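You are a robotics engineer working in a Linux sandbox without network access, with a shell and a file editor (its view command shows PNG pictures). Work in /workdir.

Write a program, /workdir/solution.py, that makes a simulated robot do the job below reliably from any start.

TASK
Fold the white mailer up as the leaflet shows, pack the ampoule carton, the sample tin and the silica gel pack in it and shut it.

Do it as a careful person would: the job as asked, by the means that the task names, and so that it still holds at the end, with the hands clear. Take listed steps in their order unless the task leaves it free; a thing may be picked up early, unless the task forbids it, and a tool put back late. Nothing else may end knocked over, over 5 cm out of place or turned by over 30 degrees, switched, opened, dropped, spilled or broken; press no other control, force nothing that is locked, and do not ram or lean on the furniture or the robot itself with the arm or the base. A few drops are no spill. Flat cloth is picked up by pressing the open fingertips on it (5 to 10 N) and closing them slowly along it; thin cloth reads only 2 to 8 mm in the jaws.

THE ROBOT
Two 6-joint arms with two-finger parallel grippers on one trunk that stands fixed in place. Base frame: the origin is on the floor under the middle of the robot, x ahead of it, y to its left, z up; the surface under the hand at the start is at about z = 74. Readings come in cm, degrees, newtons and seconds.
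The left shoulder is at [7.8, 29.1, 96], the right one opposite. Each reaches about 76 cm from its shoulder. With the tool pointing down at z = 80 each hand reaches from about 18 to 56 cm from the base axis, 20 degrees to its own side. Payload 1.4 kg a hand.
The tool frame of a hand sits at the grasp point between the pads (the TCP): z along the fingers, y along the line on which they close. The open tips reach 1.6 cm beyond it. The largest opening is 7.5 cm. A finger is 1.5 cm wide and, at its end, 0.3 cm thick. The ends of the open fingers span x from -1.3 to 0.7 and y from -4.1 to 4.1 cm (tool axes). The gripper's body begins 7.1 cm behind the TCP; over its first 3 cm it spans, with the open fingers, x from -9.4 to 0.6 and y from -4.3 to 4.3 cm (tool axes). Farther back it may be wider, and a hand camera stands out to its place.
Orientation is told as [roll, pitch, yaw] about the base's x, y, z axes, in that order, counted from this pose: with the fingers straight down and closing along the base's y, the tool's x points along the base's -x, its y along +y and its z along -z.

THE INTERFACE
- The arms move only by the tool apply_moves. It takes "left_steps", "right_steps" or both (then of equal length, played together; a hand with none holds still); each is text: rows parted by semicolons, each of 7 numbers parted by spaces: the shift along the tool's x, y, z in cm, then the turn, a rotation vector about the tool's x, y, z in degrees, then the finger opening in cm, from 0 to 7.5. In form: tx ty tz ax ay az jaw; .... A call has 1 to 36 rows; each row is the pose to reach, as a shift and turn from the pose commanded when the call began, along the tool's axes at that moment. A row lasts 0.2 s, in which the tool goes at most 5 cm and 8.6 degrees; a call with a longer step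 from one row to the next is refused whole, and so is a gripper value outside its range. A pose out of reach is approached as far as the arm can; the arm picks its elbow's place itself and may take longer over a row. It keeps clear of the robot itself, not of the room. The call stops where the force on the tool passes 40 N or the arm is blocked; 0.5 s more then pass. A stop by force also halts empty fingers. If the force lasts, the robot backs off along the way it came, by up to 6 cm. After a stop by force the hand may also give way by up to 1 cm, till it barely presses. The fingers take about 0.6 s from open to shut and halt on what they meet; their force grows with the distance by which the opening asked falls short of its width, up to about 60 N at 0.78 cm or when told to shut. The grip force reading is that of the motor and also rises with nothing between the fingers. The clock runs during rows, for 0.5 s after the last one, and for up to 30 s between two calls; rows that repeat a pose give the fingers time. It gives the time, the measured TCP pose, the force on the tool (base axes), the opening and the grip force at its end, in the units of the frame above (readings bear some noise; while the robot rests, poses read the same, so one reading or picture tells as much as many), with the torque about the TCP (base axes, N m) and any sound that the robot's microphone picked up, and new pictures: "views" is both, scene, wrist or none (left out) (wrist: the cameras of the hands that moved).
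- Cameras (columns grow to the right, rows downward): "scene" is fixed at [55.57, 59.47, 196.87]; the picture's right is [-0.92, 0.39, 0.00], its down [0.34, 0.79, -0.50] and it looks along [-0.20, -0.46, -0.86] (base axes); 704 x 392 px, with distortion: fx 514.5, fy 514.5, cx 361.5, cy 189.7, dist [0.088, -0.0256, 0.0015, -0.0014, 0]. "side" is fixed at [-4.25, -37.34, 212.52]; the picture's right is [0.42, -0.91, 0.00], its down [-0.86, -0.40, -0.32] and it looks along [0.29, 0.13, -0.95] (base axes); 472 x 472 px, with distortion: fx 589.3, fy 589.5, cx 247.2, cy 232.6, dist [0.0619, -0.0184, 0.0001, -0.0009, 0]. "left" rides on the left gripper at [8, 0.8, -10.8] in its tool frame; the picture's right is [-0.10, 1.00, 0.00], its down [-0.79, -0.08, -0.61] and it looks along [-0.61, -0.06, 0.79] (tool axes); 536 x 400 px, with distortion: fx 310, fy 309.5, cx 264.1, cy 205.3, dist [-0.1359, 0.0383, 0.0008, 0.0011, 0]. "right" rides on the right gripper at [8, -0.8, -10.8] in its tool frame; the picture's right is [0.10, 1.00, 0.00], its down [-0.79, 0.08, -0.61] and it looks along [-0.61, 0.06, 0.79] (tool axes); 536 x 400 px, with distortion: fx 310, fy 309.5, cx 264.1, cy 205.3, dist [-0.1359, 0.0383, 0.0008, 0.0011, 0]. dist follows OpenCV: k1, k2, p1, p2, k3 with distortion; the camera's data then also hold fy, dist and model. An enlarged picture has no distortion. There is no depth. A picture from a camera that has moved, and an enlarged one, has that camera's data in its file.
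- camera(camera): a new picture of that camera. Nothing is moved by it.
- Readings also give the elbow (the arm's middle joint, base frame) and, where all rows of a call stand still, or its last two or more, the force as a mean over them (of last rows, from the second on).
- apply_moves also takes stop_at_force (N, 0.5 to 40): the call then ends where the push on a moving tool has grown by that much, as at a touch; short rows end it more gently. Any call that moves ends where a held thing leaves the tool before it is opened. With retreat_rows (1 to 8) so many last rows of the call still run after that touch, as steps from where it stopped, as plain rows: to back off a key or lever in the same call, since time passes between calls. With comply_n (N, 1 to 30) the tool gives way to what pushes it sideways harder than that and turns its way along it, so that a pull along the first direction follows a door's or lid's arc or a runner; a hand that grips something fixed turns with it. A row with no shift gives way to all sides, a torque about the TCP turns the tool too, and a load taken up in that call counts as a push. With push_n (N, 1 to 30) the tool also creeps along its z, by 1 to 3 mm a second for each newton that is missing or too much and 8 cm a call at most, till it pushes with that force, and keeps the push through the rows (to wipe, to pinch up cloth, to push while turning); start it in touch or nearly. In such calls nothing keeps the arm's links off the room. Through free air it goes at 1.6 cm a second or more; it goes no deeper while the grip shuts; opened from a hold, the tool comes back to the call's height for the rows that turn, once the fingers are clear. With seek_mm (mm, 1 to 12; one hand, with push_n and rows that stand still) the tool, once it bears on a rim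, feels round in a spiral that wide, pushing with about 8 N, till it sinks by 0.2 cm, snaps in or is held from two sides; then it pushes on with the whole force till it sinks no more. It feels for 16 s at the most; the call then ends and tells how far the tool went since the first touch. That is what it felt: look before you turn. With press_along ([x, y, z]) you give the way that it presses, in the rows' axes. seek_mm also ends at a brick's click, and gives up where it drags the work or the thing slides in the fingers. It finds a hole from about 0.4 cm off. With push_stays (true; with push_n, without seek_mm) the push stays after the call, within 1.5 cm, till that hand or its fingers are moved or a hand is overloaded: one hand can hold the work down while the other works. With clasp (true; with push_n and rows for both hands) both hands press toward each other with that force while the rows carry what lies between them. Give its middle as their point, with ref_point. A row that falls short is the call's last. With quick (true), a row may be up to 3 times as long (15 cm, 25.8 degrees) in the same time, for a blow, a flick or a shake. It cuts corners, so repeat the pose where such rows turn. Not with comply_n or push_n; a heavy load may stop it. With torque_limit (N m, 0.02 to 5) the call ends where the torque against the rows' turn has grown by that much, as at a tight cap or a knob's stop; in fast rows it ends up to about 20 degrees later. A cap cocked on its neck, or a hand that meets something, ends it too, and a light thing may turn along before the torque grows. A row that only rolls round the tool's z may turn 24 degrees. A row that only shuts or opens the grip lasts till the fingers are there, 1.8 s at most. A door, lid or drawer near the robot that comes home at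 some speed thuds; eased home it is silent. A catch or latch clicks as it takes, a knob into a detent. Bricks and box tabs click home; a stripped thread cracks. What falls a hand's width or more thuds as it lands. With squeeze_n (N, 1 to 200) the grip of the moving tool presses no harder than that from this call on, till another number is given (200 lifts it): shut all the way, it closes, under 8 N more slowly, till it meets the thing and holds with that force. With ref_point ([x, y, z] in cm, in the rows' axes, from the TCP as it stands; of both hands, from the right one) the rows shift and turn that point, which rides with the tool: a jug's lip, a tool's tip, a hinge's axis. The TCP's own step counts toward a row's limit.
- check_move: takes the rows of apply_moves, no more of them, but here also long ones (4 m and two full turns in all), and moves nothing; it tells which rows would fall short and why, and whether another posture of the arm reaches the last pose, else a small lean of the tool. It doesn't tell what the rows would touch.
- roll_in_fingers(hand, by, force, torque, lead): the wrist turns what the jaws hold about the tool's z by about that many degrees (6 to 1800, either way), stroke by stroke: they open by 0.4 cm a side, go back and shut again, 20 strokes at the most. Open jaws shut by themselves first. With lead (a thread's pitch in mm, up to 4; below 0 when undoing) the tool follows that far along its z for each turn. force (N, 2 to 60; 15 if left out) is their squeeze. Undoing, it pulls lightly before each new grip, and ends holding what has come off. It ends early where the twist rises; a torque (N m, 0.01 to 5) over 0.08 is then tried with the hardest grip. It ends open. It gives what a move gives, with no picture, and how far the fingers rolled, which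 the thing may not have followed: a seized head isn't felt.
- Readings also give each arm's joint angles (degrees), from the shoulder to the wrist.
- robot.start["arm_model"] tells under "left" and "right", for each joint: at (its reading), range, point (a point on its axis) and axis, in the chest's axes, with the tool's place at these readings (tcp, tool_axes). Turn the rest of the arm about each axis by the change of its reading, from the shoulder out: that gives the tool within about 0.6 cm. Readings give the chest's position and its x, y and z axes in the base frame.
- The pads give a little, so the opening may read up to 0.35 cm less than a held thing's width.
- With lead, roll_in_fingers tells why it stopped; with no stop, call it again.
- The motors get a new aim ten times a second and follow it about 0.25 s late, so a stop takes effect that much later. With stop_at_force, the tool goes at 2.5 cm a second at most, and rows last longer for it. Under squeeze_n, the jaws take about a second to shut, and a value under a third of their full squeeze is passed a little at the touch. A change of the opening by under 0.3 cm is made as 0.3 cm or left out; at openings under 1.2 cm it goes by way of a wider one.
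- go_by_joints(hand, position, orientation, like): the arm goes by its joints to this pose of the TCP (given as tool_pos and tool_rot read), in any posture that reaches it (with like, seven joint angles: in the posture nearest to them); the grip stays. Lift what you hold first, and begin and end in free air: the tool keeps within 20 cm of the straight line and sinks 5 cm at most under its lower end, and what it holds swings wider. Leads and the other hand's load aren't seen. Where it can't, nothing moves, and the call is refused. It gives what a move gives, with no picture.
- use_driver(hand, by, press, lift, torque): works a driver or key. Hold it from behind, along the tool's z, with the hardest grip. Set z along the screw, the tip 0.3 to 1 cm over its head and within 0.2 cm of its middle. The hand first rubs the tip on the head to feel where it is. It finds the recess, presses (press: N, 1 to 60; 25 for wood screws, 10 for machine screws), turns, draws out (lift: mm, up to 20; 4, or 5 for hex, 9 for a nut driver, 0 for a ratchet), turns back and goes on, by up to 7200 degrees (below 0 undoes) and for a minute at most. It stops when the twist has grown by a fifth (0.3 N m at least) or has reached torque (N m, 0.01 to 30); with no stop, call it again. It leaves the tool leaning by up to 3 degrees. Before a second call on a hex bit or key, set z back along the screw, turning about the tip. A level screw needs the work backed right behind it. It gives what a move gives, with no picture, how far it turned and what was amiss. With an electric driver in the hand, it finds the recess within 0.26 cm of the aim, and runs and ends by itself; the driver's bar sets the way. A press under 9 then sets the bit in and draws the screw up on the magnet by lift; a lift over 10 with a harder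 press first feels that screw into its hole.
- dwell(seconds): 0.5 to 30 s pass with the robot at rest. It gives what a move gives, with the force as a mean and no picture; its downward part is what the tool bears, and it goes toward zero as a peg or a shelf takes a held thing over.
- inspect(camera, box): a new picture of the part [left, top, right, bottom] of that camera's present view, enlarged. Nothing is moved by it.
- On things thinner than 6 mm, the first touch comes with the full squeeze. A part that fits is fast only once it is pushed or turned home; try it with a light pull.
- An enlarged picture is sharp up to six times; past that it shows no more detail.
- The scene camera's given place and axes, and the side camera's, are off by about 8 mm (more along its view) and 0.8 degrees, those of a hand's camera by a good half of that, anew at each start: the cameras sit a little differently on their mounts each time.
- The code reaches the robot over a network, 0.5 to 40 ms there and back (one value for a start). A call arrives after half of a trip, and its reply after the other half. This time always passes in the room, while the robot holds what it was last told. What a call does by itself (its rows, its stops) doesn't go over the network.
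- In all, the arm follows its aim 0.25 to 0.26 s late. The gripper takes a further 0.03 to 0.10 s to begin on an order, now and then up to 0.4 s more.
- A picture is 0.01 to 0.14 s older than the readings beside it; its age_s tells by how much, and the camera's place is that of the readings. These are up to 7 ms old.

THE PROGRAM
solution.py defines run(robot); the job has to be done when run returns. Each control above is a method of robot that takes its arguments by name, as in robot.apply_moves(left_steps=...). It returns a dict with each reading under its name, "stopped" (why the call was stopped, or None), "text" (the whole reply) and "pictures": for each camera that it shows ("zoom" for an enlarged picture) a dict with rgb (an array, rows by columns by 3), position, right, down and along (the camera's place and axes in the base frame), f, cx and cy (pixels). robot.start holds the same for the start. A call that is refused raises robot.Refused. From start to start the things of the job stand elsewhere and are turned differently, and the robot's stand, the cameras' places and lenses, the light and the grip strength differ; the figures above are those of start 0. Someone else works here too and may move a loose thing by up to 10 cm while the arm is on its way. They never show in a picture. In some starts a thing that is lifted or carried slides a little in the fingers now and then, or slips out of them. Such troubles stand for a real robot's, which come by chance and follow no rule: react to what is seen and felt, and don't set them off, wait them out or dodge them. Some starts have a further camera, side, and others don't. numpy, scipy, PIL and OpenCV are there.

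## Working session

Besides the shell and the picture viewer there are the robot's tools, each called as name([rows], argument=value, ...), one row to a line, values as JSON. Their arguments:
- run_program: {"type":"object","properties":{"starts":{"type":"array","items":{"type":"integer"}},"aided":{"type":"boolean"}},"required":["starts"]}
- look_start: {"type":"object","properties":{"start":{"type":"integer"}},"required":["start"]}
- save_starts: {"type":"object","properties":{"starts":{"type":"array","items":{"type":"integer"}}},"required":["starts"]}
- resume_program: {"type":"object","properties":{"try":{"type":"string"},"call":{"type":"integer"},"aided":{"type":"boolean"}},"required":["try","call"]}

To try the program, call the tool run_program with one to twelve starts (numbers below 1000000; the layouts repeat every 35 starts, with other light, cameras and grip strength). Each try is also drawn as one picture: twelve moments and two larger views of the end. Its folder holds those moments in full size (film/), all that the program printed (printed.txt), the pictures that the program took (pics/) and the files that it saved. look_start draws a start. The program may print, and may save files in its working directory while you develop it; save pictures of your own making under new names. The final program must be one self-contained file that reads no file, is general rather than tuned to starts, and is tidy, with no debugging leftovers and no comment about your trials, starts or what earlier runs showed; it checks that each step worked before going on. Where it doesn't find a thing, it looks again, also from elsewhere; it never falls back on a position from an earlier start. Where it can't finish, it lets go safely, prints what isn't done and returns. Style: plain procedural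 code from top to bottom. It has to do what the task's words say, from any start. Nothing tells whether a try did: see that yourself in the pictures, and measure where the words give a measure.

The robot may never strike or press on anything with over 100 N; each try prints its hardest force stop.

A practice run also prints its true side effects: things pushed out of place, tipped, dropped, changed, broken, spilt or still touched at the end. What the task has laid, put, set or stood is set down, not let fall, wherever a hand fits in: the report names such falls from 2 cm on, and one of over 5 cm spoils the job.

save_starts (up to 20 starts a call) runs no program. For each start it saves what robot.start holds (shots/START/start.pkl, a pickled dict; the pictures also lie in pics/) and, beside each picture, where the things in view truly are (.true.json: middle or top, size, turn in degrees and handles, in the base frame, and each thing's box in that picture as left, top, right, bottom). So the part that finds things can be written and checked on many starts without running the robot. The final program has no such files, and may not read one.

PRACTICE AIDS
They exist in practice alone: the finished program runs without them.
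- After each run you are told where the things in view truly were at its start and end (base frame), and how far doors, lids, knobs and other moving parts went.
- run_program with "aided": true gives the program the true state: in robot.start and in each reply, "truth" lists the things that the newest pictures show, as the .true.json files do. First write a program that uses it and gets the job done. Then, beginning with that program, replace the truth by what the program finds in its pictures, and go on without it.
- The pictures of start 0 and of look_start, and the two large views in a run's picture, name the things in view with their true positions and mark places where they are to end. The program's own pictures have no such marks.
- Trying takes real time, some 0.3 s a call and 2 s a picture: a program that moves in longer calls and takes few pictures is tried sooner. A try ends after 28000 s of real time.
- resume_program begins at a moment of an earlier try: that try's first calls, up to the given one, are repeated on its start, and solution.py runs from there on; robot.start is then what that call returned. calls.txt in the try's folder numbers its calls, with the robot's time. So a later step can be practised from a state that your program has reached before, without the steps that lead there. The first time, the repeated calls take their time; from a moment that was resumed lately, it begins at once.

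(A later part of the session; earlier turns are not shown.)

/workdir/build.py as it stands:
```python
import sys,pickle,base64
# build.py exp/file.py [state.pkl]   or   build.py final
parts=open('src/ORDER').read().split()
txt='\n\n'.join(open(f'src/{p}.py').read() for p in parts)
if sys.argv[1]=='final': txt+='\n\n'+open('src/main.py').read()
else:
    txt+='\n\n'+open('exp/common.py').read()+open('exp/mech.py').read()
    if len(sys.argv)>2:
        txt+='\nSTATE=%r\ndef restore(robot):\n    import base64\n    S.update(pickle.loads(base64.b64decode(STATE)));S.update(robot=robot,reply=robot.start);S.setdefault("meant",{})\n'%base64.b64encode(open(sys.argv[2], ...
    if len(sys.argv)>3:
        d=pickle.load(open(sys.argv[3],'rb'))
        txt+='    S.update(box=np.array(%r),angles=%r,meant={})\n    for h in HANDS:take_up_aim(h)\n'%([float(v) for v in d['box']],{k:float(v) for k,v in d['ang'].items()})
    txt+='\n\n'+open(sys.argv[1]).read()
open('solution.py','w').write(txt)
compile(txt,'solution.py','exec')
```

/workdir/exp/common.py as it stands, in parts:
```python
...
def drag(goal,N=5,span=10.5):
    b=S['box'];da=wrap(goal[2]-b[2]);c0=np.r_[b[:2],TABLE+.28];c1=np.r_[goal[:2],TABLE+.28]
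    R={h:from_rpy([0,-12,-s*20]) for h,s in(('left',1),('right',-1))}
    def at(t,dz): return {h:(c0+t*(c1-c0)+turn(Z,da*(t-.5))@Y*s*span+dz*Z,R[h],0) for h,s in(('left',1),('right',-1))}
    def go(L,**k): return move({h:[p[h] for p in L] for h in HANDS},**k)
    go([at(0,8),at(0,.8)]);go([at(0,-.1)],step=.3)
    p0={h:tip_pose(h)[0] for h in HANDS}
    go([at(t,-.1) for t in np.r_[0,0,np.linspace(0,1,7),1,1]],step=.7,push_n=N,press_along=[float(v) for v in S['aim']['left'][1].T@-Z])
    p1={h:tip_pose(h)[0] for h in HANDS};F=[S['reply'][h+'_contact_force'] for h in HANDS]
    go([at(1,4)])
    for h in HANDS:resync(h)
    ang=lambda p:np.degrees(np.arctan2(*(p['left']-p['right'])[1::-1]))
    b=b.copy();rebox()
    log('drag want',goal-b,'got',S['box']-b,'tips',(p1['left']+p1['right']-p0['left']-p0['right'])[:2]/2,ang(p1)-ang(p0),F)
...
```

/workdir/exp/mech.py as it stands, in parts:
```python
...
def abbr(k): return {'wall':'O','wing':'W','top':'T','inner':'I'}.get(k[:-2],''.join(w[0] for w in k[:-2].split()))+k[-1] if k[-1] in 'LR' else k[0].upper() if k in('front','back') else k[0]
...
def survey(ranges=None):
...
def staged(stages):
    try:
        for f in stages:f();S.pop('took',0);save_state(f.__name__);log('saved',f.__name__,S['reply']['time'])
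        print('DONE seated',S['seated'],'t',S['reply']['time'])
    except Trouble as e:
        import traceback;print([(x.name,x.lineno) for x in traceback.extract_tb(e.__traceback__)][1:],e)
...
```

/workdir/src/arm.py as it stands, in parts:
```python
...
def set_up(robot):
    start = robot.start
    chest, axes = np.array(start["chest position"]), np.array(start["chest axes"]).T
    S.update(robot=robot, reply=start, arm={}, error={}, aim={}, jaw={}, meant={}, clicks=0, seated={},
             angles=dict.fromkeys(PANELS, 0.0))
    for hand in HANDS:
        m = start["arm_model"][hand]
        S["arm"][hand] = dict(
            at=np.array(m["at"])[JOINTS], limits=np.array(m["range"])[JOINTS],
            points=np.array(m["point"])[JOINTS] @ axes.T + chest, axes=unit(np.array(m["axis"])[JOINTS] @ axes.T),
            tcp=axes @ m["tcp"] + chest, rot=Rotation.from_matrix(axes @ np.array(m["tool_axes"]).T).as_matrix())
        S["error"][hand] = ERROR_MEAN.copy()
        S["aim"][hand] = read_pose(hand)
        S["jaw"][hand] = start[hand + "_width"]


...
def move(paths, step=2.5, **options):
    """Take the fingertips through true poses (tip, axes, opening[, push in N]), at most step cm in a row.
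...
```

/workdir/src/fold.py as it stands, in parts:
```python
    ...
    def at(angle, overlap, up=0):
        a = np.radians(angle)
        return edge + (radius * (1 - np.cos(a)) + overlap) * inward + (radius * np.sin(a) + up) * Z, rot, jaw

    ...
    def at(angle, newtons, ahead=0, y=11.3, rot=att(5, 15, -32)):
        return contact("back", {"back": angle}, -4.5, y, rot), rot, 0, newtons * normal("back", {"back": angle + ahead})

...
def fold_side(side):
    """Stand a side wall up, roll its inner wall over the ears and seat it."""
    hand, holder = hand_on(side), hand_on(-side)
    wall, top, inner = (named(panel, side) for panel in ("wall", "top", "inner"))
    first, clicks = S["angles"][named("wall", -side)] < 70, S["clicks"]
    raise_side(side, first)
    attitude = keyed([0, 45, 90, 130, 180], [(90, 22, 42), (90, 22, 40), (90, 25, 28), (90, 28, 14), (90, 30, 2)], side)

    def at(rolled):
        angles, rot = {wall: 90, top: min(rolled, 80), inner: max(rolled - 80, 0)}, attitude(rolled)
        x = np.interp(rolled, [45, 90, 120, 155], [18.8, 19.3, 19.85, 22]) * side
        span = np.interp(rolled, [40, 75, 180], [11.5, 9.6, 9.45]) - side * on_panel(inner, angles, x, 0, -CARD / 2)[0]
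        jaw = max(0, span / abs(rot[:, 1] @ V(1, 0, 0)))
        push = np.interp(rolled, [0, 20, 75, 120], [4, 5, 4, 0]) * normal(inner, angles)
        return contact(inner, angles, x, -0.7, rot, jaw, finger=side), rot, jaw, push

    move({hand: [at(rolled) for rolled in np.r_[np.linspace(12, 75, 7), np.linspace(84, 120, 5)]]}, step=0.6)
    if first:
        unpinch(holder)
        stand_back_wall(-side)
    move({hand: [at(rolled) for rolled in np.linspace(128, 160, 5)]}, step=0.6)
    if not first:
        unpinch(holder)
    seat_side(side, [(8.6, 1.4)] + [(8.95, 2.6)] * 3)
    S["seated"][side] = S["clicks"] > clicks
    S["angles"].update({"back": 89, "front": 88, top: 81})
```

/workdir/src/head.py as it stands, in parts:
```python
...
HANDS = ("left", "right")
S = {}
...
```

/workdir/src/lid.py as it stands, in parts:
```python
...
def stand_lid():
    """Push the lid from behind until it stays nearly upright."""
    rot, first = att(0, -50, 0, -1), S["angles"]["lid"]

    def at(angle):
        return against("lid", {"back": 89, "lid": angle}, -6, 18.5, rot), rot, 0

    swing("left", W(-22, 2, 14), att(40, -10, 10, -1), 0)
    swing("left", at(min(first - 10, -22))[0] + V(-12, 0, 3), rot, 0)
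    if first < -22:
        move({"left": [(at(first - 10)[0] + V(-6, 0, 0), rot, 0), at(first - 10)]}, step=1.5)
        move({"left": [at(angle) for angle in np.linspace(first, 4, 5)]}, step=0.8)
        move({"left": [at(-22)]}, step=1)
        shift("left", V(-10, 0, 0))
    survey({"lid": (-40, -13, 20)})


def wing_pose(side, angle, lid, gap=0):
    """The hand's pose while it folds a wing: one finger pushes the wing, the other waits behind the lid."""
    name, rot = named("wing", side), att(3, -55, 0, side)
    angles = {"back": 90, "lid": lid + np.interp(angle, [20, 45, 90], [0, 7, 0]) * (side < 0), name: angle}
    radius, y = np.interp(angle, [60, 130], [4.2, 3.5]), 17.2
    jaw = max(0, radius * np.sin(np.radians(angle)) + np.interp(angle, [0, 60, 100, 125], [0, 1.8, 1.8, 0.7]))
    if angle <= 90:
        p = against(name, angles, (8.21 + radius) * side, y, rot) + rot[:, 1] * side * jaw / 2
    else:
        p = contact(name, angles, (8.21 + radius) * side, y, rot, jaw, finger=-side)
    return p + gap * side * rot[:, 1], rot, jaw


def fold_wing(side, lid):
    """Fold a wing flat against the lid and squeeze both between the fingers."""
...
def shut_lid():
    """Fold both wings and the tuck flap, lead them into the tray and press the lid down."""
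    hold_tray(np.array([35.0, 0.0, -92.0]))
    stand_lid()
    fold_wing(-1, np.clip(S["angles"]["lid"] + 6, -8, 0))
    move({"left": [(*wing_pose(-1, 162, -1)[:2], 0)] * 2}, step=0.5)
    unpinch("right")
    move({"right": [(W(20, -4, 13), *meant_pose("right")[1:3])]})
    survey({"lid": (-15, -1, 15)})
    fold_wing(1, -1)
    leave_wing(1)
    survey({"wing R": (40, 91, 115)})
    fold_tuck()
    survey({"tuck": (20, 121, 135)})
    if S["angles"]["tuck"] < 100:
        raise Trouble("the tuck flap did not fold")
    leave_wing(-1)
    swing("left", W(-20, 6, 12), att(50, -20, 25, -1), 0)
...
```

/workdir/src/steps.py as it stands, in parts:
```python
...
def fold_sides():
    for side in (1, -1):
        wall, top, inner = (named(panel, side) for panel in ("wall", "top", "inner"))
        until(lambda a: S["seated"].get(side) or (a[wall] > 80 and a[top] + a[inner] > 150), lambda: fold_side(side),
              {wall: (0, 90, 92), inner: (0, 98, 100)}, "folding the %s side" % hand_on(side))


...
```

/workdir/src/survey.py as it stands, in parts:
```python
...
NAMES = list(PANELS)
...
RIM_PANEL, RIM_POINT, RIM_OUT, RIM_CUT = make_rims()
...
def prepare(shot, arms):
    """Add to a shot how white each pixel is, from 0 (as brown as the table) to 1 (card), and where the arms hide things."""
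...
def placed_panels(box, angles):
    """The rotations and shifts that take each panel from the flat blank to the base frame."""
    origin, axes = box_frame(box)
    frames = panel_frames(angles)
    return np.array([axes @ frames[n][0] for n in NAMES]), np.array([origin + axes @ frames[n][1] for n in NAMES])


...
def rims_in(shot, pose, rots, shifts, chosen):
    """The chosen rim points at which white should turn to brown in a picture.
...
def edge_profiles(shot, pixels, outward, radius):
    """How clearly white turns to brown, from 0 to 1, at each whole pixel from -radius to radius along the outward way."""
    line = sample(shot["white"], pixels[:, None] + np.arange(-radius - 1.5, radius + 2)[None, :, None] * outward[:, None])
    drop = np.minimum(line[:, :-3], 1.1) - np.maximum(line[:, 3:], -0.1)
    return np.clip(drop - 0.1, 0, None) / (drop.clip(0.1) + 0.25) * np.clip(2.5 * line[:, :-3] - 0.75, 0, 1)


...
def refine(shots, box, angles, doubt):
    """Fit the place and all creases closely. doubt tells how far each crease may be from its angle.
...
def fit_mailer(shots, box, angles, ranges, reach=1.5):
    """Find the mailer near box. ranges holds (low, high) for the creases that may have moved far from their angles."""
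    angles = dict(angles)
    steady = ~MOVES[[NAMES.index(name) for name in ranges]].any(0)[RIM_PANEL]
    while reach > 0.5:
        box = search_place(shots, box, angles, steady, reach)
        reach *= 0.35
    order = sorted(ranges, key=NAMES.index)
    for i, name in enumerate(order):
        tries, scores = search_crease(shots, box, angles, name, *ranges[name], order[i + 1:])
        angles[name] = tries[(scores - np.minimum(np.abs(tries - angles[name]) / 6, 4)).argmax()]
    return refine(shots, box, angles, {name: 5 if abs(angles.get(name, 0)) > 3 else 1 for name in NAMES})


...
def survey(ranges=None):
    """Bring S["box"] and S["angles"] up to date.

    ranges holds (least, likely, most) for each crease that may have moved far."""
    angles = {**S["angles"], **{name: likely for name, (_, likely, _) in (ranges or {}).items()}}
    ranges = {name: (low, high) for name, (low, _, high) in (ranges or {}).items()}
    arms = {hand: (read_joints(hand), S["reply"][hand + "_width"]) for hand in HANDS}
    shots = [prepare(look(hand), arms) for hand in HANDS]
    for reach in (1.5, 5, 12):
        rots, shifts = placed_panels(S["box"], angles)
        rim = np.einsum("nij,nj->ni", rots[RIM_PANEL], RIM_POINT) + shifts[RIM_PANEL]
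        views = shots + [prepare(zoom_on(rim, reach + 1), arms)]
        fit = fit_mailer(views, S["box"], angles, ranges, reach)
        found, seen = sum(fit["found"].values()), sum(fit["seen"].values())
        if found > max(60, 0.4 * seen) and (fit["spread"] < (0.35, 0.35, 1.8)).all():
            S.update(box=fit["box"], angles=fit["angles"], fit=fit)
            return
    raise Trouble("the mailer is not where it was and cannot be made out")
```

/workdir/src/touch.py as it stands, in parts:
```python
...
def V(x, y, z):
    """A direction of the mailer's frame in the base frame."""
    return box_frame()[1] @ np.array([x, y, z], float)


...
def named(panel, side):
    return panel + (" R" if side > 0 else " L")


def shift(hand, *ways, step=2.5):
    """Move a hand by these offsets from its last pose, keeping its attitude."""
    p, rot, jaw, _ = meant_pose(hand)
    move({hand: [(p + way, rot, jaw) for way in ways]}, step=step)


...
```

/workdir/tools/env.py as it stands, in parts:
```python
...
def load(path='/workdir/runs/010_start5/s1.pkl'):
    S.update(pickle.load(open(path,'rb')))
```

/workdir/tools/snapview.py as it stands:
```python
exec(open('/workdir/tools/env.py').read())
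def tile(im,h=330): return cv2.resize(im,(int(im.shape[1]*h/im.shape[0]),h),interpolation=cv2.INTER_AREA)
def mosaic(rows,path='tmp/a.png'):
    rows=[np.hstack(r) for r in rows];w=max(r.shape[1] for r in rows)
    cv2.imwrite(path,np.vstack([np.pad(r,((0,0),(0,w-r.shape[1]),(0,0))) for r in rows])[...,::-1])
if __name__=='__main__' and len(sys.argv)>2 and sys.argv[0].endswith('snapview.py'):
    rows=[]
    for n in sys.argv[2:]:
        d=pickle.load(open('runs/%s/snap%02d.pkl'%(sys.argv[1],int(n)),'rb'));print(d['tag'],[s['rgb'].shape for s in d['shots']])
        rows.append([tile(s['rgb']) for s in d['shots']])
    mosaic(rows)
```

```bash
cd /workdir && python3 - <<'E'
p='src/lid.py';s=open(p).read()
s=s.replace('''        move({"left": [at(angle) for angle in np.linspace(first, 4, 5)]}, step=0.8)
        move({"left": [at(-22)]}, step=1)
        shift("left", V(-10, 0, 0))
    survey({"lid": (-40, -13, 20)})
''','''        move({"left": [at(angle) for angle in np.linspace(first, 22, 6)]}, step=0.8)
        move({"left": [at(0), at(-22)]}, step=1)
        shift("left", V(-10, 0, 0))
        S["angles"]["lid"] = -12
    survey()
''')
s=s.replace("if first < -22:","if first < -17:")
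s=s.replace('''    angles = {"back": 90, "lid": lid + np.interp(angle, [20, 45, 90], [0, 7, 0]) * (side < 0), name: angle}
''','''    angles = {"back": 90, "lid": lid, name: angle}
''')
s=s.replace('''fold_wing(-1, np.clip(S["angles"]["lid"] + 6, -8, 0))''','''fold_wing(-1, np.clip(S["angles"]["lid"] + 3, -12, 6))''')
s=s.replace('''    survey({"lid": (-15, -1, 15)})
    fold_wing(1, -1)''','''    S["angles"]["lid"] = -2
    survey()
    fold_wing(1, -2)''')
open(p,'w').write(s)
p='src/survey.py';s=open(p).read()
s=s.replace('''    return refine(shots, box, angles, {name: 5 if abs(angles.get(name, 0)) > 3 else 1 for name in NAMES})''','''    return refine(shots, box, angles, {name: 0.3 if name in S["locked"] else 5 if abs(angles[name]) > 3 else 1 for name in NAMES})''')
s=s.replace('''    angles = {**S["angles"], **{name: likely for name, (_, likely, _) in (ranges or {}).items()}}
    ranges = {name: (low, high) for name, (low, _, high) in (ranges or {}).items()}
''','''    angles = {**S["angles"], **{name: likely for name, (_, likely, _) in (ranges or {}).items()}, **S["locked"]}
    ranges = {name: (low, high) for name, (low, _, high) in (ranges or {}).items() if name not in S["locked"]}
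''')
open(p,'w').write(s)
p='src/arm.py';s=open(p).read()
s=s.replace("clicks=0, seated={},","clicks=0, locked={},")
open(p,'w').write(s)
p='src/fold.py';s=open(p).read()
s=s.replace('''    S["seated"][side] = S["clicks"] > clicks
    S["angles"].update({"back": 89, "front": 88, top: 81})
''','''    S["angles"].update({"back": 89, "front": 88, top: 81})
    if S["clicks"] > clicks:
        S["locked"].update({wall: 89.6, top: 82, inner: 97.3, named("front ear", side): 89.5, named("back ear", side): 89.5})
''')
open(p,'w').write(s)
p='src/steps.py';s=open(p).read()
s=s.replace('S["seated"].get(side) or','wall in S["locked"] or')
open(p,'w').write(s)
p='exp/mech.py';s=open(p).read()
s=s.replace("print('DONE seated',S['seated'],","print('DONE locked',len(S['locked']),")
open(p,'w').write(s)
p='exp/common.py';s=open(p).read()
s=s.replace("    go([at(0,8),at(0,.8)])","    go([at(0,8),at(0,.8)])")
open(p,'w').write(s)
E
python3 build.py exp/full.py
```

```text
(no output)
```

run_program(starts=[40,28,59], aided=true)

```text
start 40: the program ran to its end; ended at 620 s after 443 calls; force stops 0; side effects: none; picture: runs/096_start40/film.png
truly, at the start (base frame, cm): white mailer middle [35.9, -1.3, 74.1], turned -77.0 degrees; ampoule carton middle [27.2, 26.9, 74.8], turned 8.0 degrees; white mailer inside top [36.3, -1.3, 74.3], turned -77.0 degrees; sample tin middle [35.2, 38.1, 74.8], turned -43.0 degrees; silica gel pack middle [27.6, -31.3, 74.8], turned 17.0 degrees; white mailer left inner wall middle [31.5, 17.9, 74.1], turned to 0.0 degrees (shut 90.0, open 0.0); white mailer front wall middle [27.0, -3.4, 74.1], turned to 0.0 degrees (shut 90.0, open 0.0); white mailer right front ear middle [29.7, -14.7, 74.1], turned to -0.0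 degrees (shut 90.0, open 0.0); white mailer left wall top middle [32.3, 14.4, 74.1], turned to 0.0 degrees (shut 90.0, open 0.0); white mailer right outer wall middle [38.7, -13.6, 74.1], turned to -0.0 degrees (shut 90.0, open 0.0); white mailer left outer wall middle [33.1, 10.9, 74.1], turned to -0.0 degrees (shut 90.0, open 0.0); white mailer right wall top middle [39.5, -17.1, 74.1], turned to 0.0 degrees (shut 90.0, open 0.0); white mailer left back ear middle [42.1, 12.0, 74.1], turned to 0.0 degrees (shut 90.0, open 0.0); white mailer right inner wall middle [40.3, -20.6, 74.1], turned to 0.0 degrees (shut 90.0, open 0.0); white mailer back wall middle [44.8, 0.7, 74.1], turned to -0.0 degrees (shut 90.0, open 0.0); white mailer right back ear middle [47.3, -10.7, 74.1], turned to 0.0 degrees (shut 90.0, open 0.0)
truly, at the end (base frame, cm): white mailer middle [34.6, -0.2, 74.1], turned -88.0 degrees; ampoule carton middle [27.2, 26.9, 74.8], turned 8.0 degrees; white mailer inside top [35.0, -0.2, 74.3], turned -88.0 degrees; sample tin middle [35.2, 38.1, 74.8], turned -43.0 degrees; silica gel pack middle [27.6, -31.3, 74.8], turned 17.0 degrees; white mailer left wall top middle [34.2, 8.8, 80.7], turned to 82.7 degrees (shut 90.0, open 0.0); white mailer right wall top middle [34.9, -9.2, 80.7], turned to 80.9 degrees (shut 90.0, open 0.0); white mailer right front ear middle [31.6, -9.3, 77.3], turned to 89.5 degrees (shut 90.0, open 0.0); white mailer left outer wall middle [34.2, 9.2, 77.4], turned to 89.6 degrees (shut 90.0, open 0.0); white mailer left front ear middle [30.9, 8.7, 77.3], turned to 89.5 degrees (shut 90.0, open 0.0); white mailer left inner wall middle [34.3, 8.5, 77.5], turned to 96.7 degrees (shut 90.0, open 0.0); white mailer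 right outer wall middle [34.9, -9.5, 77.4], turned to 89.6 degrees (shut 90.0, open 0.0); white mailer left lid wing middle [34.4, 7.5, 78.1], turned to 103.2 degrees (shut 90.0, open 0.0); white mailer right lid wing middle [34.9, -8.3, 78.0], turned to 91.7 degrees (shut 90.0, open 0.0); white mailer right inner wall middle [34.9, -8.8, 77.6], turned to 98.4 degrees (shut 90.0, open 0.0); white mailer left back ear middle [37.4, 9.0, 77.2], turned to 89.5 degrees (shut 90.0, open 0.0)
truly, parts that move: white mailer left inner wall turns from 90 (shut) to 0 (open) degrees: 0 at the start, 0 to 105.9 on the way, 96.7 at the end; white mailer front wall turns from 90 (shut) to 0 (open) degrees: 0 at the start, 0 to 160.6 on the way, 89.2 at the end; white mailer right front ear turns from 90 (shut) to 0 (open) degrees: -0 at the start, -75.6 to 155.2 on the way, 89.5 at the end; white mailer left wall top turns from 90 (shut) to 0 (open) degrees: 0 at the start, 0 to 98.5 on the way, 82.7 at the end; white mailer right outer wall turns from 90 (shut) to 0 (open) degrees: -0 at the start, -0 to 92.2 on the way, 89.6 at the end; white mailer left outer wall turns from 90 (shut) to 0 (open) degrees: -0 at the start, -0 to 90.4 on the way, 89.6 at the end; white mailer right wall top turns from 90 (shut) to 0 (open) degrees: 0 at the start, 0 to 98.1 on the way, 80.9 at the end; white mailer left back ear turns from 90 (shut) to 0 (open) degrees: 0 at the start, -78.9 to 148.3 on the way, 89.5 at the end
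1 st_place t60 [ 38.5   0.2 -88.1] 758/834  
4 fold_walls t96 [ 38.6   0.2 -88.1] 776/840 WL29 
7 fold_walls t129 [ 38.7  -0.3 -90.8] 758/833 F15 
10 fold_walls t176 [ 39.2  -1.  -96. ] 600/722 B88 l-32 beL-31 beR-42 
14 fold_walls t216 [  40.    -0.8 -100.3] 590/713 F89 feL-36 feR-37 
17 fold_all_ears t270 [  40.    -0.8 -100.2] 533/736 F81 B82 feL80 beL78 
19 hold/pin_base t279 [  40.    -0.7 -100.2] 423/553  ERR [-0.   0.3  0.3] 
20 fold_all_ears t328 [  40.1   -0.8 -100. ] 500/741 F78 B71 feR80 beR80 
22 hold/pin_base t337 [  40.1   -0.7 -100. ] 413/603  ERR [0.  0.3 0.5] 
23 fold_all_ears t368 [  39.9   -0.6 -101. ] 437/706 F88 B81 ERR [0.1 0.3 0.8] 
24 pinch/raise_side t370 [  39.8   -0.6 -101.4] 430/648  ERR [-0.   0.4 -0.2] 
25 raise_side/fold_side t374 [  39.8   -0.6 -101.2] 340/565  ERR [0.  0.3 0.5] 
27 raise_side/fold_side t394 [  39.6    0.2 -100.5] 353/618 OR92 feR90(true 100) beR92(true 101) 
28 fold_sides t435 [  40.4    0.6 -100.1] 402/753 OR90 IR97 
29 pinch/raise_side t436 [ 40.7   0.5 -99.3] 338/589  ERR [0.4 0.1 1.4] 
33 fold_sides t482 [ 40.5  -0.2 -99.8] 410/713 OL90 IL97 
34 pinch/hold_tray t484 [  40.4   -0.  -100.6] 316/604  ERR [-0.1  0.4  0.1] 
36 stand_lid/shut_lid t507 [ 35.5  -0.2 -93.8] 207/470  FAILED
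shutting the lid: the mailer is not where it was and cannot be made out
37 shut t522 [ 35.6  -0.3 -92.6] 326/660 l0 
38 pinch/hold_tray t525 [ 35.8  -0.3 -91.6] 274/562  ERR [0.1 0.3 2.1] l0(true -6) 
39 hold_tray/shut_lid t532 [ 35.1  -0.2 -92.6] 219/464  l-1(true -7) 
40 stand_lid/shut_lid t538 [ 35.2   0.  -92.7] 171/279  l-1(true -7) 
41 shut_lid/shut t554 [ 35.2  -0.3 -92.8] 190/388  ERR [-0.   0.3  0.5] 
42 shut_lid/shut t572 [ 35.2  -0.5 -91.5] 259/385 WR95 ERR [-0.1  0.3  0. ] 
44 shut_lid/shut t595 [ 35.5  -0.8 -94.7] 165/272 WL115 WL115(true 138) 
45 shut t620 [ 35.1  -0.6 -88.1] 539/767 l86 
DONE locked 10 t 620.4

start 28: the program ran to its end; ended at 610 s after 410 calls; force stops 0; side effects: none; picture: runs/096_start28/film.png
truly, at the start (base frame, cm): white mailer middle [31.4, 2.5, 74.1], turned -76.0 degrees; ampoule carton middle [46.4, 31.9, 74.8], turned 29.0 degrees; white mailer inside top [31.8, 2.6, 74.3], turned -76.0 degrees; sample tin middle [26.0, 43.7, 74.8], turned 58.0 degrees; silica gel pack middle [29.6, -37.2, 74.8], turned -76.0 degrees; white mailer front wall middle [22.6, 0.3, 74.1], turned to 0.0 degrees (shut 90.0, open 0.0); white mailer right front ear middle [25.4, -10.9, 74.1], turned to -0.0 degrees (shut 90.0, open 0.0); white mailer right outer wall middle [34.4, -9.8, 74.1], turned to -0.0 degrees (shut 90.0, open 0.0); white mailer right wall top middle [35.3, -13.2, 74.1], turned to 0.0 degrees (shut 90.0, open 0.0); white mailer left inner wall middle [26.8, 21.6, 74.1], turned to 0.0 degrees (shut 90.0, open 0.0); white mailer back wall middle [40.3, 4.7, 74.1], turned to -0.0 degrees (shut 90.0, open 0.0); white mailer left wall top middle [27.6, 18.2, 74.1], turned to 0.0 degrees (shut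 90.0, open 0.0); white mailer left front ear middle [19.9, 11.7, 74.1], turned to -0.0 degrees (shut 90.0, open 0.0); white mailer right back ear middle [42.9, -6.7, 74.1], turned to 0.0 degrees (shut 90.0, open 0.0); white mailer left outer wall middle [28.5, 14.7, 74.1], turned to -0.0 degrees (shut 90.0, open 0.0); white mailer right inner wall middle [36.1, -16.7, 74.1], turned to 0.0 degrees (shut 90.0, open 0.0)
truly, at the end (base frame, cm): white mailer middle [34.6, 0.5, 74.1], turned -88.0 degrees; ampoule carton middle [46.4, 31.9, 74.8], turned 29.0 degrees; sample tin middle [26.0, 43.7, 74.8], turned 58.0 degrees; silica gel pack middle [29.6, -37.2, 74.8], turned -76.0 degrees; white mailer left wall top middle [34.3, 9.6, 80.7], turned to 82.1 degrees (shut 90.0, open 0.0); white mailer right wall top middle [35.0, -8.5, 80.7], turned to 81.8 degrees (shut 90.0, open 0.0); white mailer left outer wall middle [34.3, 9.9, 77.4], turned to 89.6 degrees (shut 90.0, open 0.0); white mailer left front ear middle [31.0, 9.4, 77.3], turned to 89.5 degrees (shut 90.0, open 0.0); white mailer right front ear middle [31.7, -8.6, 77.3], turned to 89.5 degrees (shut 90.0, open 0.0); white mailer left inner wall middle [34.3, 9.2, 77.5], turned to 97.3 degrees (shut 90.0, open 0.0); white mailer left lid wing middle [34.4, 8.2, 78.1], turned to 103.2 degrees (shut 90.0, open 0.0); white mailer right outer wall middle [35.0, -8.8, 77.4], turned to 89.6 degrees (shut 90.0, open 0.0); white mailer right lid wing middle [35.1, -7.6, 78.0], turned to 90.8 degrees (shut 90.0, open 0.0); white mailer right inner wall middle [35.0, -8.1, 77.5], turned to 97.5 degrees (shut 90.0, open 0.0); white mailer left back ear middle [37.5, 9.7, 77.2], turned to 89.5 degrees (shut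 90.0, open 0.0); white mailer right back ear middle [38.2, -8.3, 77.2], turned to 89.5 degrees (shut 90.0, open 0.0)
truly, parts that move: white mailer front wall turns from 90 (shut) to 0 (open) degrees: 0 at the start, 0 to 161.3 on the way, 89.2 at the end; white mailer right front ear turns from 90 (shut) to 0 (open) degrees: -0 at the start, -77.7 to 156.1 on the way, 89.5 at the end; white mailer right outer wall turns from 90 (shut) to 0 (open) degrees: -0 at the start, -0 to 90.6 on the way, 89.6 at the end; white mailer right wall top turns from 90 (shut) to 0 (open) degrees: 0 at the start, 0 to 97.9 on the way, 81.8 at the end; white mailer left inner wall turns from 90 (shut) to 0 (open) degrees: 0 at the start, -0.2 to 107.9 on the way, 97.3 at the end; white mailer back wall turns from 90 (shut) to 0 (open) degrees: -0 at the start, -0.5 to 162.1 on the way, 91 at the end; white mailer left wall top turns from 90 (shut) to 0 (open) degrees: 0 at the start, -0.2 to 99.5 on the way, 82.1 at the end; white mailer left front ear turns from 90 (shut) to 0 (open) degrees: -0 at the start, -77.7 to 153 on the way, 89.5 at the end
1 st_place t65 [ 37.9   0.2 -86.2] 849/931  
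4 fold_walls t103 [ 38.    0.2 -86.2] 846/934 WL29 
7 fold_walls t138 [ 38.5  -0.5 -90.2] 818/913 F16 
10 fold_walls t187 [ 39.2  -1.2 -95.9] 696/812 B88 l-32 beL-25 beR-43 
14 fold_walls t228 [ 39.8  -1.  -99.2] 655/807 F90 feL-38 feR-37 
17 fold_all_ears t284 [ 39.8  -1.  -99.2] 679/881 F81 B82 feL80 beL77 
20 fold_all_ears t344 [ 39.8  -0.9 -99.2] 606/880 F78 B75 feR78 beR78 
23 fold_all_ears t385 [  39.4   -0.8 -101.3] 591/824 F89 B85 
28 fold_sides t450 [  39.8    0.6 -100.3] 558/928 OR90 IR97 
33 fold_sides t500 [  39.5   -0.7 -100.7] 531/957 OL90 IL97 
40 shut_lid/shut t586 [ 35.1  -0.6 -92.4] 243/399 WL115 WL115(true 136) 
41 shut t610 [ 34.7  -0.4 -87.7] 503/819 l88 
DONE locked 10 t 610.2

start 59: the program ran to its end; ended at 581 s after 414 calls; force stops 0; side effects: none; picture: runs/096_start59/film.png
truly, at the start (base frame, cm): white mailer middle [41.4, 3.8, 74.1], turned -105.0 degrees; ampoule carton middle [27.5, 23.3, 74.8], turned 64.0 degrees; white mailer inside top [41.8, 3.7, 74.3], turned -105.0 degrees; sample tin middle [39.7, 32.9, 74.8], turned 85.0 degrees; silica gel pack middle [31.6, -25.7, 74.8], turned -51.0 degrees; white mailer right front ear middle [29.7, -5.2, 74.1], turned to -0.0 degrees (shut 90.0, open 0.0); white mailer left front ear middle [35.6, 17.3, 74.1], turned to -0.0 degrees (shut 90.0, open 0.0); white mailer left inner wall middle [46.3, 22.9, 74.1], turned to 0.0 degrees (shut 90.0, open 0.0); white mailer left wall top middle [45.5, 19.5, 74.1], turned to 0.0 degrees (shut 90.0, open 0.0); white mailer front wall middle [32.6, 6.1, 74.1], turned to 0.0 degrees (shut 90.0, open 0.0); white mailer right outer wall middle [38.2, -8.4, 74.1], turned to -0.0 degrees (shut 90.0, open 0.0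); white mailer left outer wall middle [44.6, 16.0, 74.1], turned to -0.0 degrees (shut 90.0, open 0.0); white mailer right wall top middle [37.3, -11.8, 74.1], turned to 0.0 degrees (shut 90.0, open 0.0); white mailer right inner wall middle [36.4, -15.2, 74.1], turned to 0.0 degrees (shut 90.0, open 0.0); white mailer right back ear middle [47.2, -9.7, 74.1], turned to 0.0 degrees (shut 90.0, open 0.0); white mailer left back ear middle [53.0, 12.8, 74.1], turned to 0.0 degrees (shut 90.0, open 0.0)
truly, at the end (base frame, cm): white mailer middle [35.0, 0.2, 74.1], turned -93.0 degrees; ampoule carton middle [27.5, 23.3, 74.8], turned 64.0 degrees; white mailer inside top [35.4, 0.2, 74.3], turned -93.0 degrees; sample tin middle [39.7, 32.9, 74.8], turned 85.0 degrees; silica gel pack middle [31.8, -25.3, 74.8], turned -49.0 degrees; white mailer left lid wing middle [40.9, 10.2, 86.5], turned to 27.8 degrees (shut 90.0, open 0.0); white mailer right lid wing middle [40.8, -10.7, 86.4], turned to 1.0 degrees (shut 90.0, open 0.0); white mailer right wall top middle [34.5, -8.8, 80.7], turned to 81.0 degrees (shut 90.0, open 0.0); white mailer left wall top middle [35.5, 9.2, 80.7], turned to 81.8 degrees (shut 90.0, open 0.0); white mailer right front ear middle [31.2, -8.6, 77.3], turned to 89.5 degrees (shut 90.0, open 0.0); white mailer left front ear middle [32.2, 9.4, 77.3], turned to 89.5 degrees (shut 90.0, open 0.0); white mailer right outer wall middle [34.5, -9.1, 77.4], turned to 89.6 degrees (shut 90.0, open 0.0); white mailer left outer wall middle [35.5, 9.5, 77.4], turned to 89.6 degrees (shut 90.0, open 0.0); white mailer right inner wall middle [34.5, -8.4, 77.6], turned to 98.3 degrees (shut 90.0, open 0.0); white mailer left inner wall middle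 [35.4, 8.8, 77.5], turned to 97.5 degrees (shut 90.0, open 0.0); white mailer right back ear middle [37.7, -9.0, 77.2], turned to 89.5 degrees (shut 90.0, open 0.0)
truly, parts that move: white mailer right front ear turns from 90 (shut) to 0 (open) degrees: -0 at the start, -75.5 to 158.4 on the way, 89.5 at the end; white mailer left front ear turns from 90 (shut) to 0 (open) degrees: -0 at the start, -75.5 to 153.1 on the way, 89.5 at the end; white mailer left inner wall turns from 90 (shut) to 0 (open) degrees: 0 at the start, 0 to 110 on the way, 97.5 at the end; white mailer left wall top turns from 90 (shut) to 0 (open) degrees: 0 at the start, 0 to 99.5 on the way, 81.8 at the end; white mailer front wall turns from 90 (shut) to 0 (open) degrees: 0 at the start, 0 to 160.6 on the way, 90.1 at the end; white mailer right outer wall turns from 90 (shut) to 0 (open) degrees: -0 at the start, -0 to 91.1 on the way, 89.6 at the end; white mailer left outer wall turns from 90 (shut) to 0 (open) degrees: -0 at the start, -0.3 to 90.4 on the way, 89.6 at the end; white mailer right wall top turns from 90 (shut) to 0 (open) degrees: 0 at the start, 0 to 98.2 on the way, 81 at the end
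1 st_place t57 [ 38.5   0.5 -85.2] 845/918  
4 fold_walls t94 [ 38.6   0.6 -85.2] 845/919 WL27 
7 fold_walls t129 [ 39.2  -0.2 -89.8] 843/914 F16 
10 fold_walls t178 [ 39.7  -0.8 -95.2] 689/793 B89 l-34 beL-29 beR-42 
14 fold_walls t219 [  40.6   -0.6 -100.2] 669/786 F89 feL-36 feR-35 
17 fold_all_ears t274 [  40.7   -0.6 -100.2] 585/784 F81 B82 feL79 beL78 
20 fold_all_ears t334 [  40.7   -0.5 -100.2] 578/808 F79 B75 feR81 beR76 
23 fold_all_ears t376 [  40.3   -0.4 -102.7] 520/710 F88 B84 
28 fold_sides t456 [  40.2    0.6 -101.6] 486/709 OR90 IR97 
33 fold_sides t509 [  40.2    0.1 -102.8] 399/718 OL90 IL97 
35 hold_tray/shut_lid t518 [ 35.   0. -92.] 310/600  ERR [-0.4  0.1  0.6] FAILED
shutting the lid: the mailer is not where it was and cannot be made out
36 shut t528 [ 35.3   0.  -92.7] 413/824 l-38 
39 stand_lid/shut_lid t554 [ 35.1  -0.  -92.7] 297/644  FAILED
shutting the lid: the mailer is not where it was and cannot be made out
40 shut t570 [ 35.1  -0.1 -92.7] 311/731 l-5 
41 pinch/hold_tray t573 [ 35.1  -0.1 -92.7] 311/731  FAILED
shutting the lid: the mailer is not where it was and cannot be made out
42 shut t581 [ 35.1  -0.1 -92.9] 266/658 l-6 
[('shut', 1456), ('until', 1425)] shutting the lid did not succeed
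```

```bash
cd /workdir && cat tools/fitview.py tools/env.py tmp/v3.py; grep FAILED runs/096_start*/detail.txt | cut -c1-200
```

```text
exec(open('/workdir/tools/snapview.py').read().split("if __name__")[0])
import time,glob
NAMES=list(PANELS)
def tints(shot):
    im=cv2.GaussianBlur(shot['rgb'].astype('f4'),(0,0),.8)+6;c=np.log(im[...,2]/im[...,0]);P=np.array([[x,y,CARD] for x in np.arange(-30,30,.7) for y in np.arange(-20,35,.7)])
    return c
def load_snap(f):
    d=pickle.load(open(f,'rb'));S['error']=d['error'];S['arm']=d['arm'];S['box']=d['box']
    d0=pickle.load(open(f[:-6]+'01.pkl','rb'));S['tints']={}
    for sh in d0['shots']:
        c=tints(sh);o,a=box_frame(d0['box']);P=np.array([[x,y,CARD] for x in np.arange(-30,30,.7) for y in np.arange(-20,35,.7)]);u,ins=project(sh,P@a.T+o);on=panel_at(P)>=0
        v=sample(c,u);br=sample(sh['rgb'][...,0],u)>100;S['tints'][sh['name']]=(np.percentile(v[ins&~on&br],30),np.median(v[ins&on&br]))
    for sh in d['shots']:prepare(sh,{h:(d['q'][h],d['jaw'][h]) for h in HANDS})
    return d
def overlay(sh,box,ang,h=400):
    k=h/sh['rgb'].shape[0];im=tile(sh['rgb'],h).copy();rots,shifts=placed_panels(box,ang)
    cs,_=cv2.findContours(tile(sh['hidden'],h),cv2.RETR_LIST,cv2.CHAIN_APPROX_NONE);cv2.drawContours(im,cs,-1,(0,0,255),1)
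    n,P,u,o,g=rims_in(sh,sh['pose'],rots,shifts,RIM_PANEL>=0);e=edge_profiles(sh,u,o,2).max(1)
    for p,v in zip(u,e):cv2.circle(im,tuple(((p+.5)*k).astype(int).tolist()),1,(0,200,0) if v>.25 else (255,0,0),-1)
    return im
import sys,pickle
sys.path.insert(0,'/workdir')
parts=open('/workdir/src/ORDER').read().split()
exec('\n\n'.join(open(f'/workdir/src/{p}.py').read() for p in parts)+'\n'+open('/workdir/exp/common.py').read()+open('/workdir/exp/mech.py').read())
def load(path='/workdir/runs/010_start5/s1.pkl'):
    S.update(pickle.load(open(path,'rb')))
exec(open('/workdir/tools/fitview.py').read())
def load_snap(f):
    d=pickle.load(open(f,'rb'));S['error']=d['error'];S['arm']=d['arm'];S['box']=d['box'];S['tints']=d['tints'];d['shots']=d['shots'][:3]
    for sh in d['shots']:prepare(sh,{h:(d['q'][h],d['jaw'][h]) for h in HANDS})
    return d
if sys.argv[0].endswith('v3.py'):
  for f in sorted(glob.glob(sys.argv[1]+'/snap*.pkl')):
    d=load_snap(f)
    if not d['ranges'] or len(d['ranges'])>8:continue
    for wrong in (0,1):
        a={**d['olda'],**{k:(d['olda'][k] if wrong else v[1]) for k,v in d['ranges'].items()}}
        r=fit_mailer(d['shots'],d['old'],a,{k:(v[0],v[2]) for k,v in d['ranges'].items()})
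        bad={abbr(k):'%d vs %d(%d/%d)'%(r['angles'][k],d['ang'][k],r['found'][k],r['seen'][k]) for k in d['ranges'] if k in d['seen'] and abs(r['angles'][k]-d['ang'][k])>5}
        if bad:print(f[5:],d['tag'],wrong,bad)
runs/096_start40/detail.txt:36 stand_lid/shut_lid t507 [ 35.5  -0.2 -93.8] 207/470  FAILED [0.06 0.09 0.31] {'F': 90, 'feR': 90, 'IR': 98, 'TR': 81, 'OR': 90, 'WL': 29, 'beR': 90, 'B': 91, 'feL': 90, 
runs/096_start59/detail.txt:35 hold_tray/shut_lid t518 [ 35.   0. -92.] 310/600  ERR [-0.4  0.1  0.6] FAILED [0.07 0.08 0.23] {'feR': 90, 'F': 90, 'TR': 81, 'IR': 98, 'OR': 90, 'beR': 90, 'WL': 26, 'B
runs/096_start59/detail.txt:39 stand_lid/shut_lid t554 [ 35.1  -0.  -92.7] 297/644  FAILED [0.1  0.08 0.23] {'feR': 90, 'F': 90, 'TR': 81, 'IR': 98, 'OR': 90, 'WL': 28, 'beR': 90, 'B': 91, 'beL': 90, 
runs/096_start59/detail.txt:41 pinch/hold_tray t573 [ 35.1  -0.1 -92.7] 311/731  FAILED [0.09 0.08 0.27] {'TR': 81, 'feR': 90, 'F': 90, 'IR': 98, 'OR': 90, 'l': -7, 'beR': 90, 'WL': 28, 'TL': 82, 'B':
```

```bash
cd /workdir && cat > tools/fitview.py <<'E'
exec(open('/workdir/tools/snapview.py').read().split("if __name__")[0])
import time,glob
def load_snap(f):
    d=pickle.load(open(f,'rb'));S['error']=d['error'];S['arm']=d['arm'];S['box']=d['box'];S['tints']=d['tints'];d['shots']=d['shots'][:3];S['locked']={}
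    for sh in d['shots']:prepare(sh,{h:(d['q'][h],d['jaw'][h]) for h in HANDS})
    return d
def overlay(sh,box,ang,h=400):
    k=h/sh['rgb'].shape[0];im=tile(sh['rgb'],h).copy();rots,shifts=placed_panels(box,ang)
    cs,_=cv2.findContours(tile(sh['hidden'],h),cv2.RETR_LIST,cv2.CHAIN_APPROX_NONE);cv2.drawContours(im,cs,-1,(0,0,255),1)
    n,P,u,o,g=rims_in(sh,sh['pose'],rots,shifts,RIM_PANEL>=0);e=edge_profiles(sh,u,o,2).max(1)
    for p,v in zip(u,e):cv2.circle(im,tuple(((p+.5)*k).astype(int).tolist()),1,(0,200,0) if v>.25 else (255,0,0),-1)
    return im
if sys.argv[0].endswith('fitview.py'):
    rows=[]
    for a in sys.argv[1:]:
        r,n=a.split(':');d=load_snap('runs/%s/snap%02d.pkl'%(r,int(n)));f=refine(d['shots'],d['box'],d['ang'],{})
        print(d['tag'],{abbr(k):'%d/%d'%(f['found'][k],f['seen'][k]) for k in NAMES if f['seen'][k]})
        rows.append([overlay(s,f['box'],f['angles']) for s in d['shots']])
    mosaic(rows)
E
python3 tools/fitview.py 096_start59:35 096_start59:41 096_start40:36
```

```text
hold_tray/shut_lid {'b': '8/68', 'F': '15/15', 'B': '0/2', 'l': '1/24', 't': '49/52', 'feR': '10/18', 'beR': '0/25', 'OR': '34/34', 'TR': '18/21', 'IR': '4/21', 'WR': '48/52', 'feL': '0/13', 'beL': '0/17', 'OL': '20/95', 'TL': '1/18', 'IL': '0/17', 'WL': '0/36'}
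pinch/hold_tray {'b': '11/52', 'B': '1/4', 'l': '0/7', 't': '0/28', 'feR': '0/15', 'beR': '0/19', 'OR': '16/25', 'TR': '9/35', 'IR': '27/27', 'WR': '15/31', 'feL': '3/29', 'beL': '0/36', 'OL': '26/122', 'TL': '1/27', 'IL': '26/26', 'WL': '32/70'}
stand_lid/shut_lid {'b': '27/40', 'F': '18/19', 'B': '33/38', 'l': '0/14', 't': '0/54', 'feR': '11/11', 'beR': '0/21', 'OR': '17/28', 'TR': '11/12', 'IR': '0/9', 'WR': '18/35', 'feL': '0/19', 'beL': '0/8', 'OL': '39/57', 'TL': '2/2', 'IL': '0/13', 'WL': '0/25'}
```

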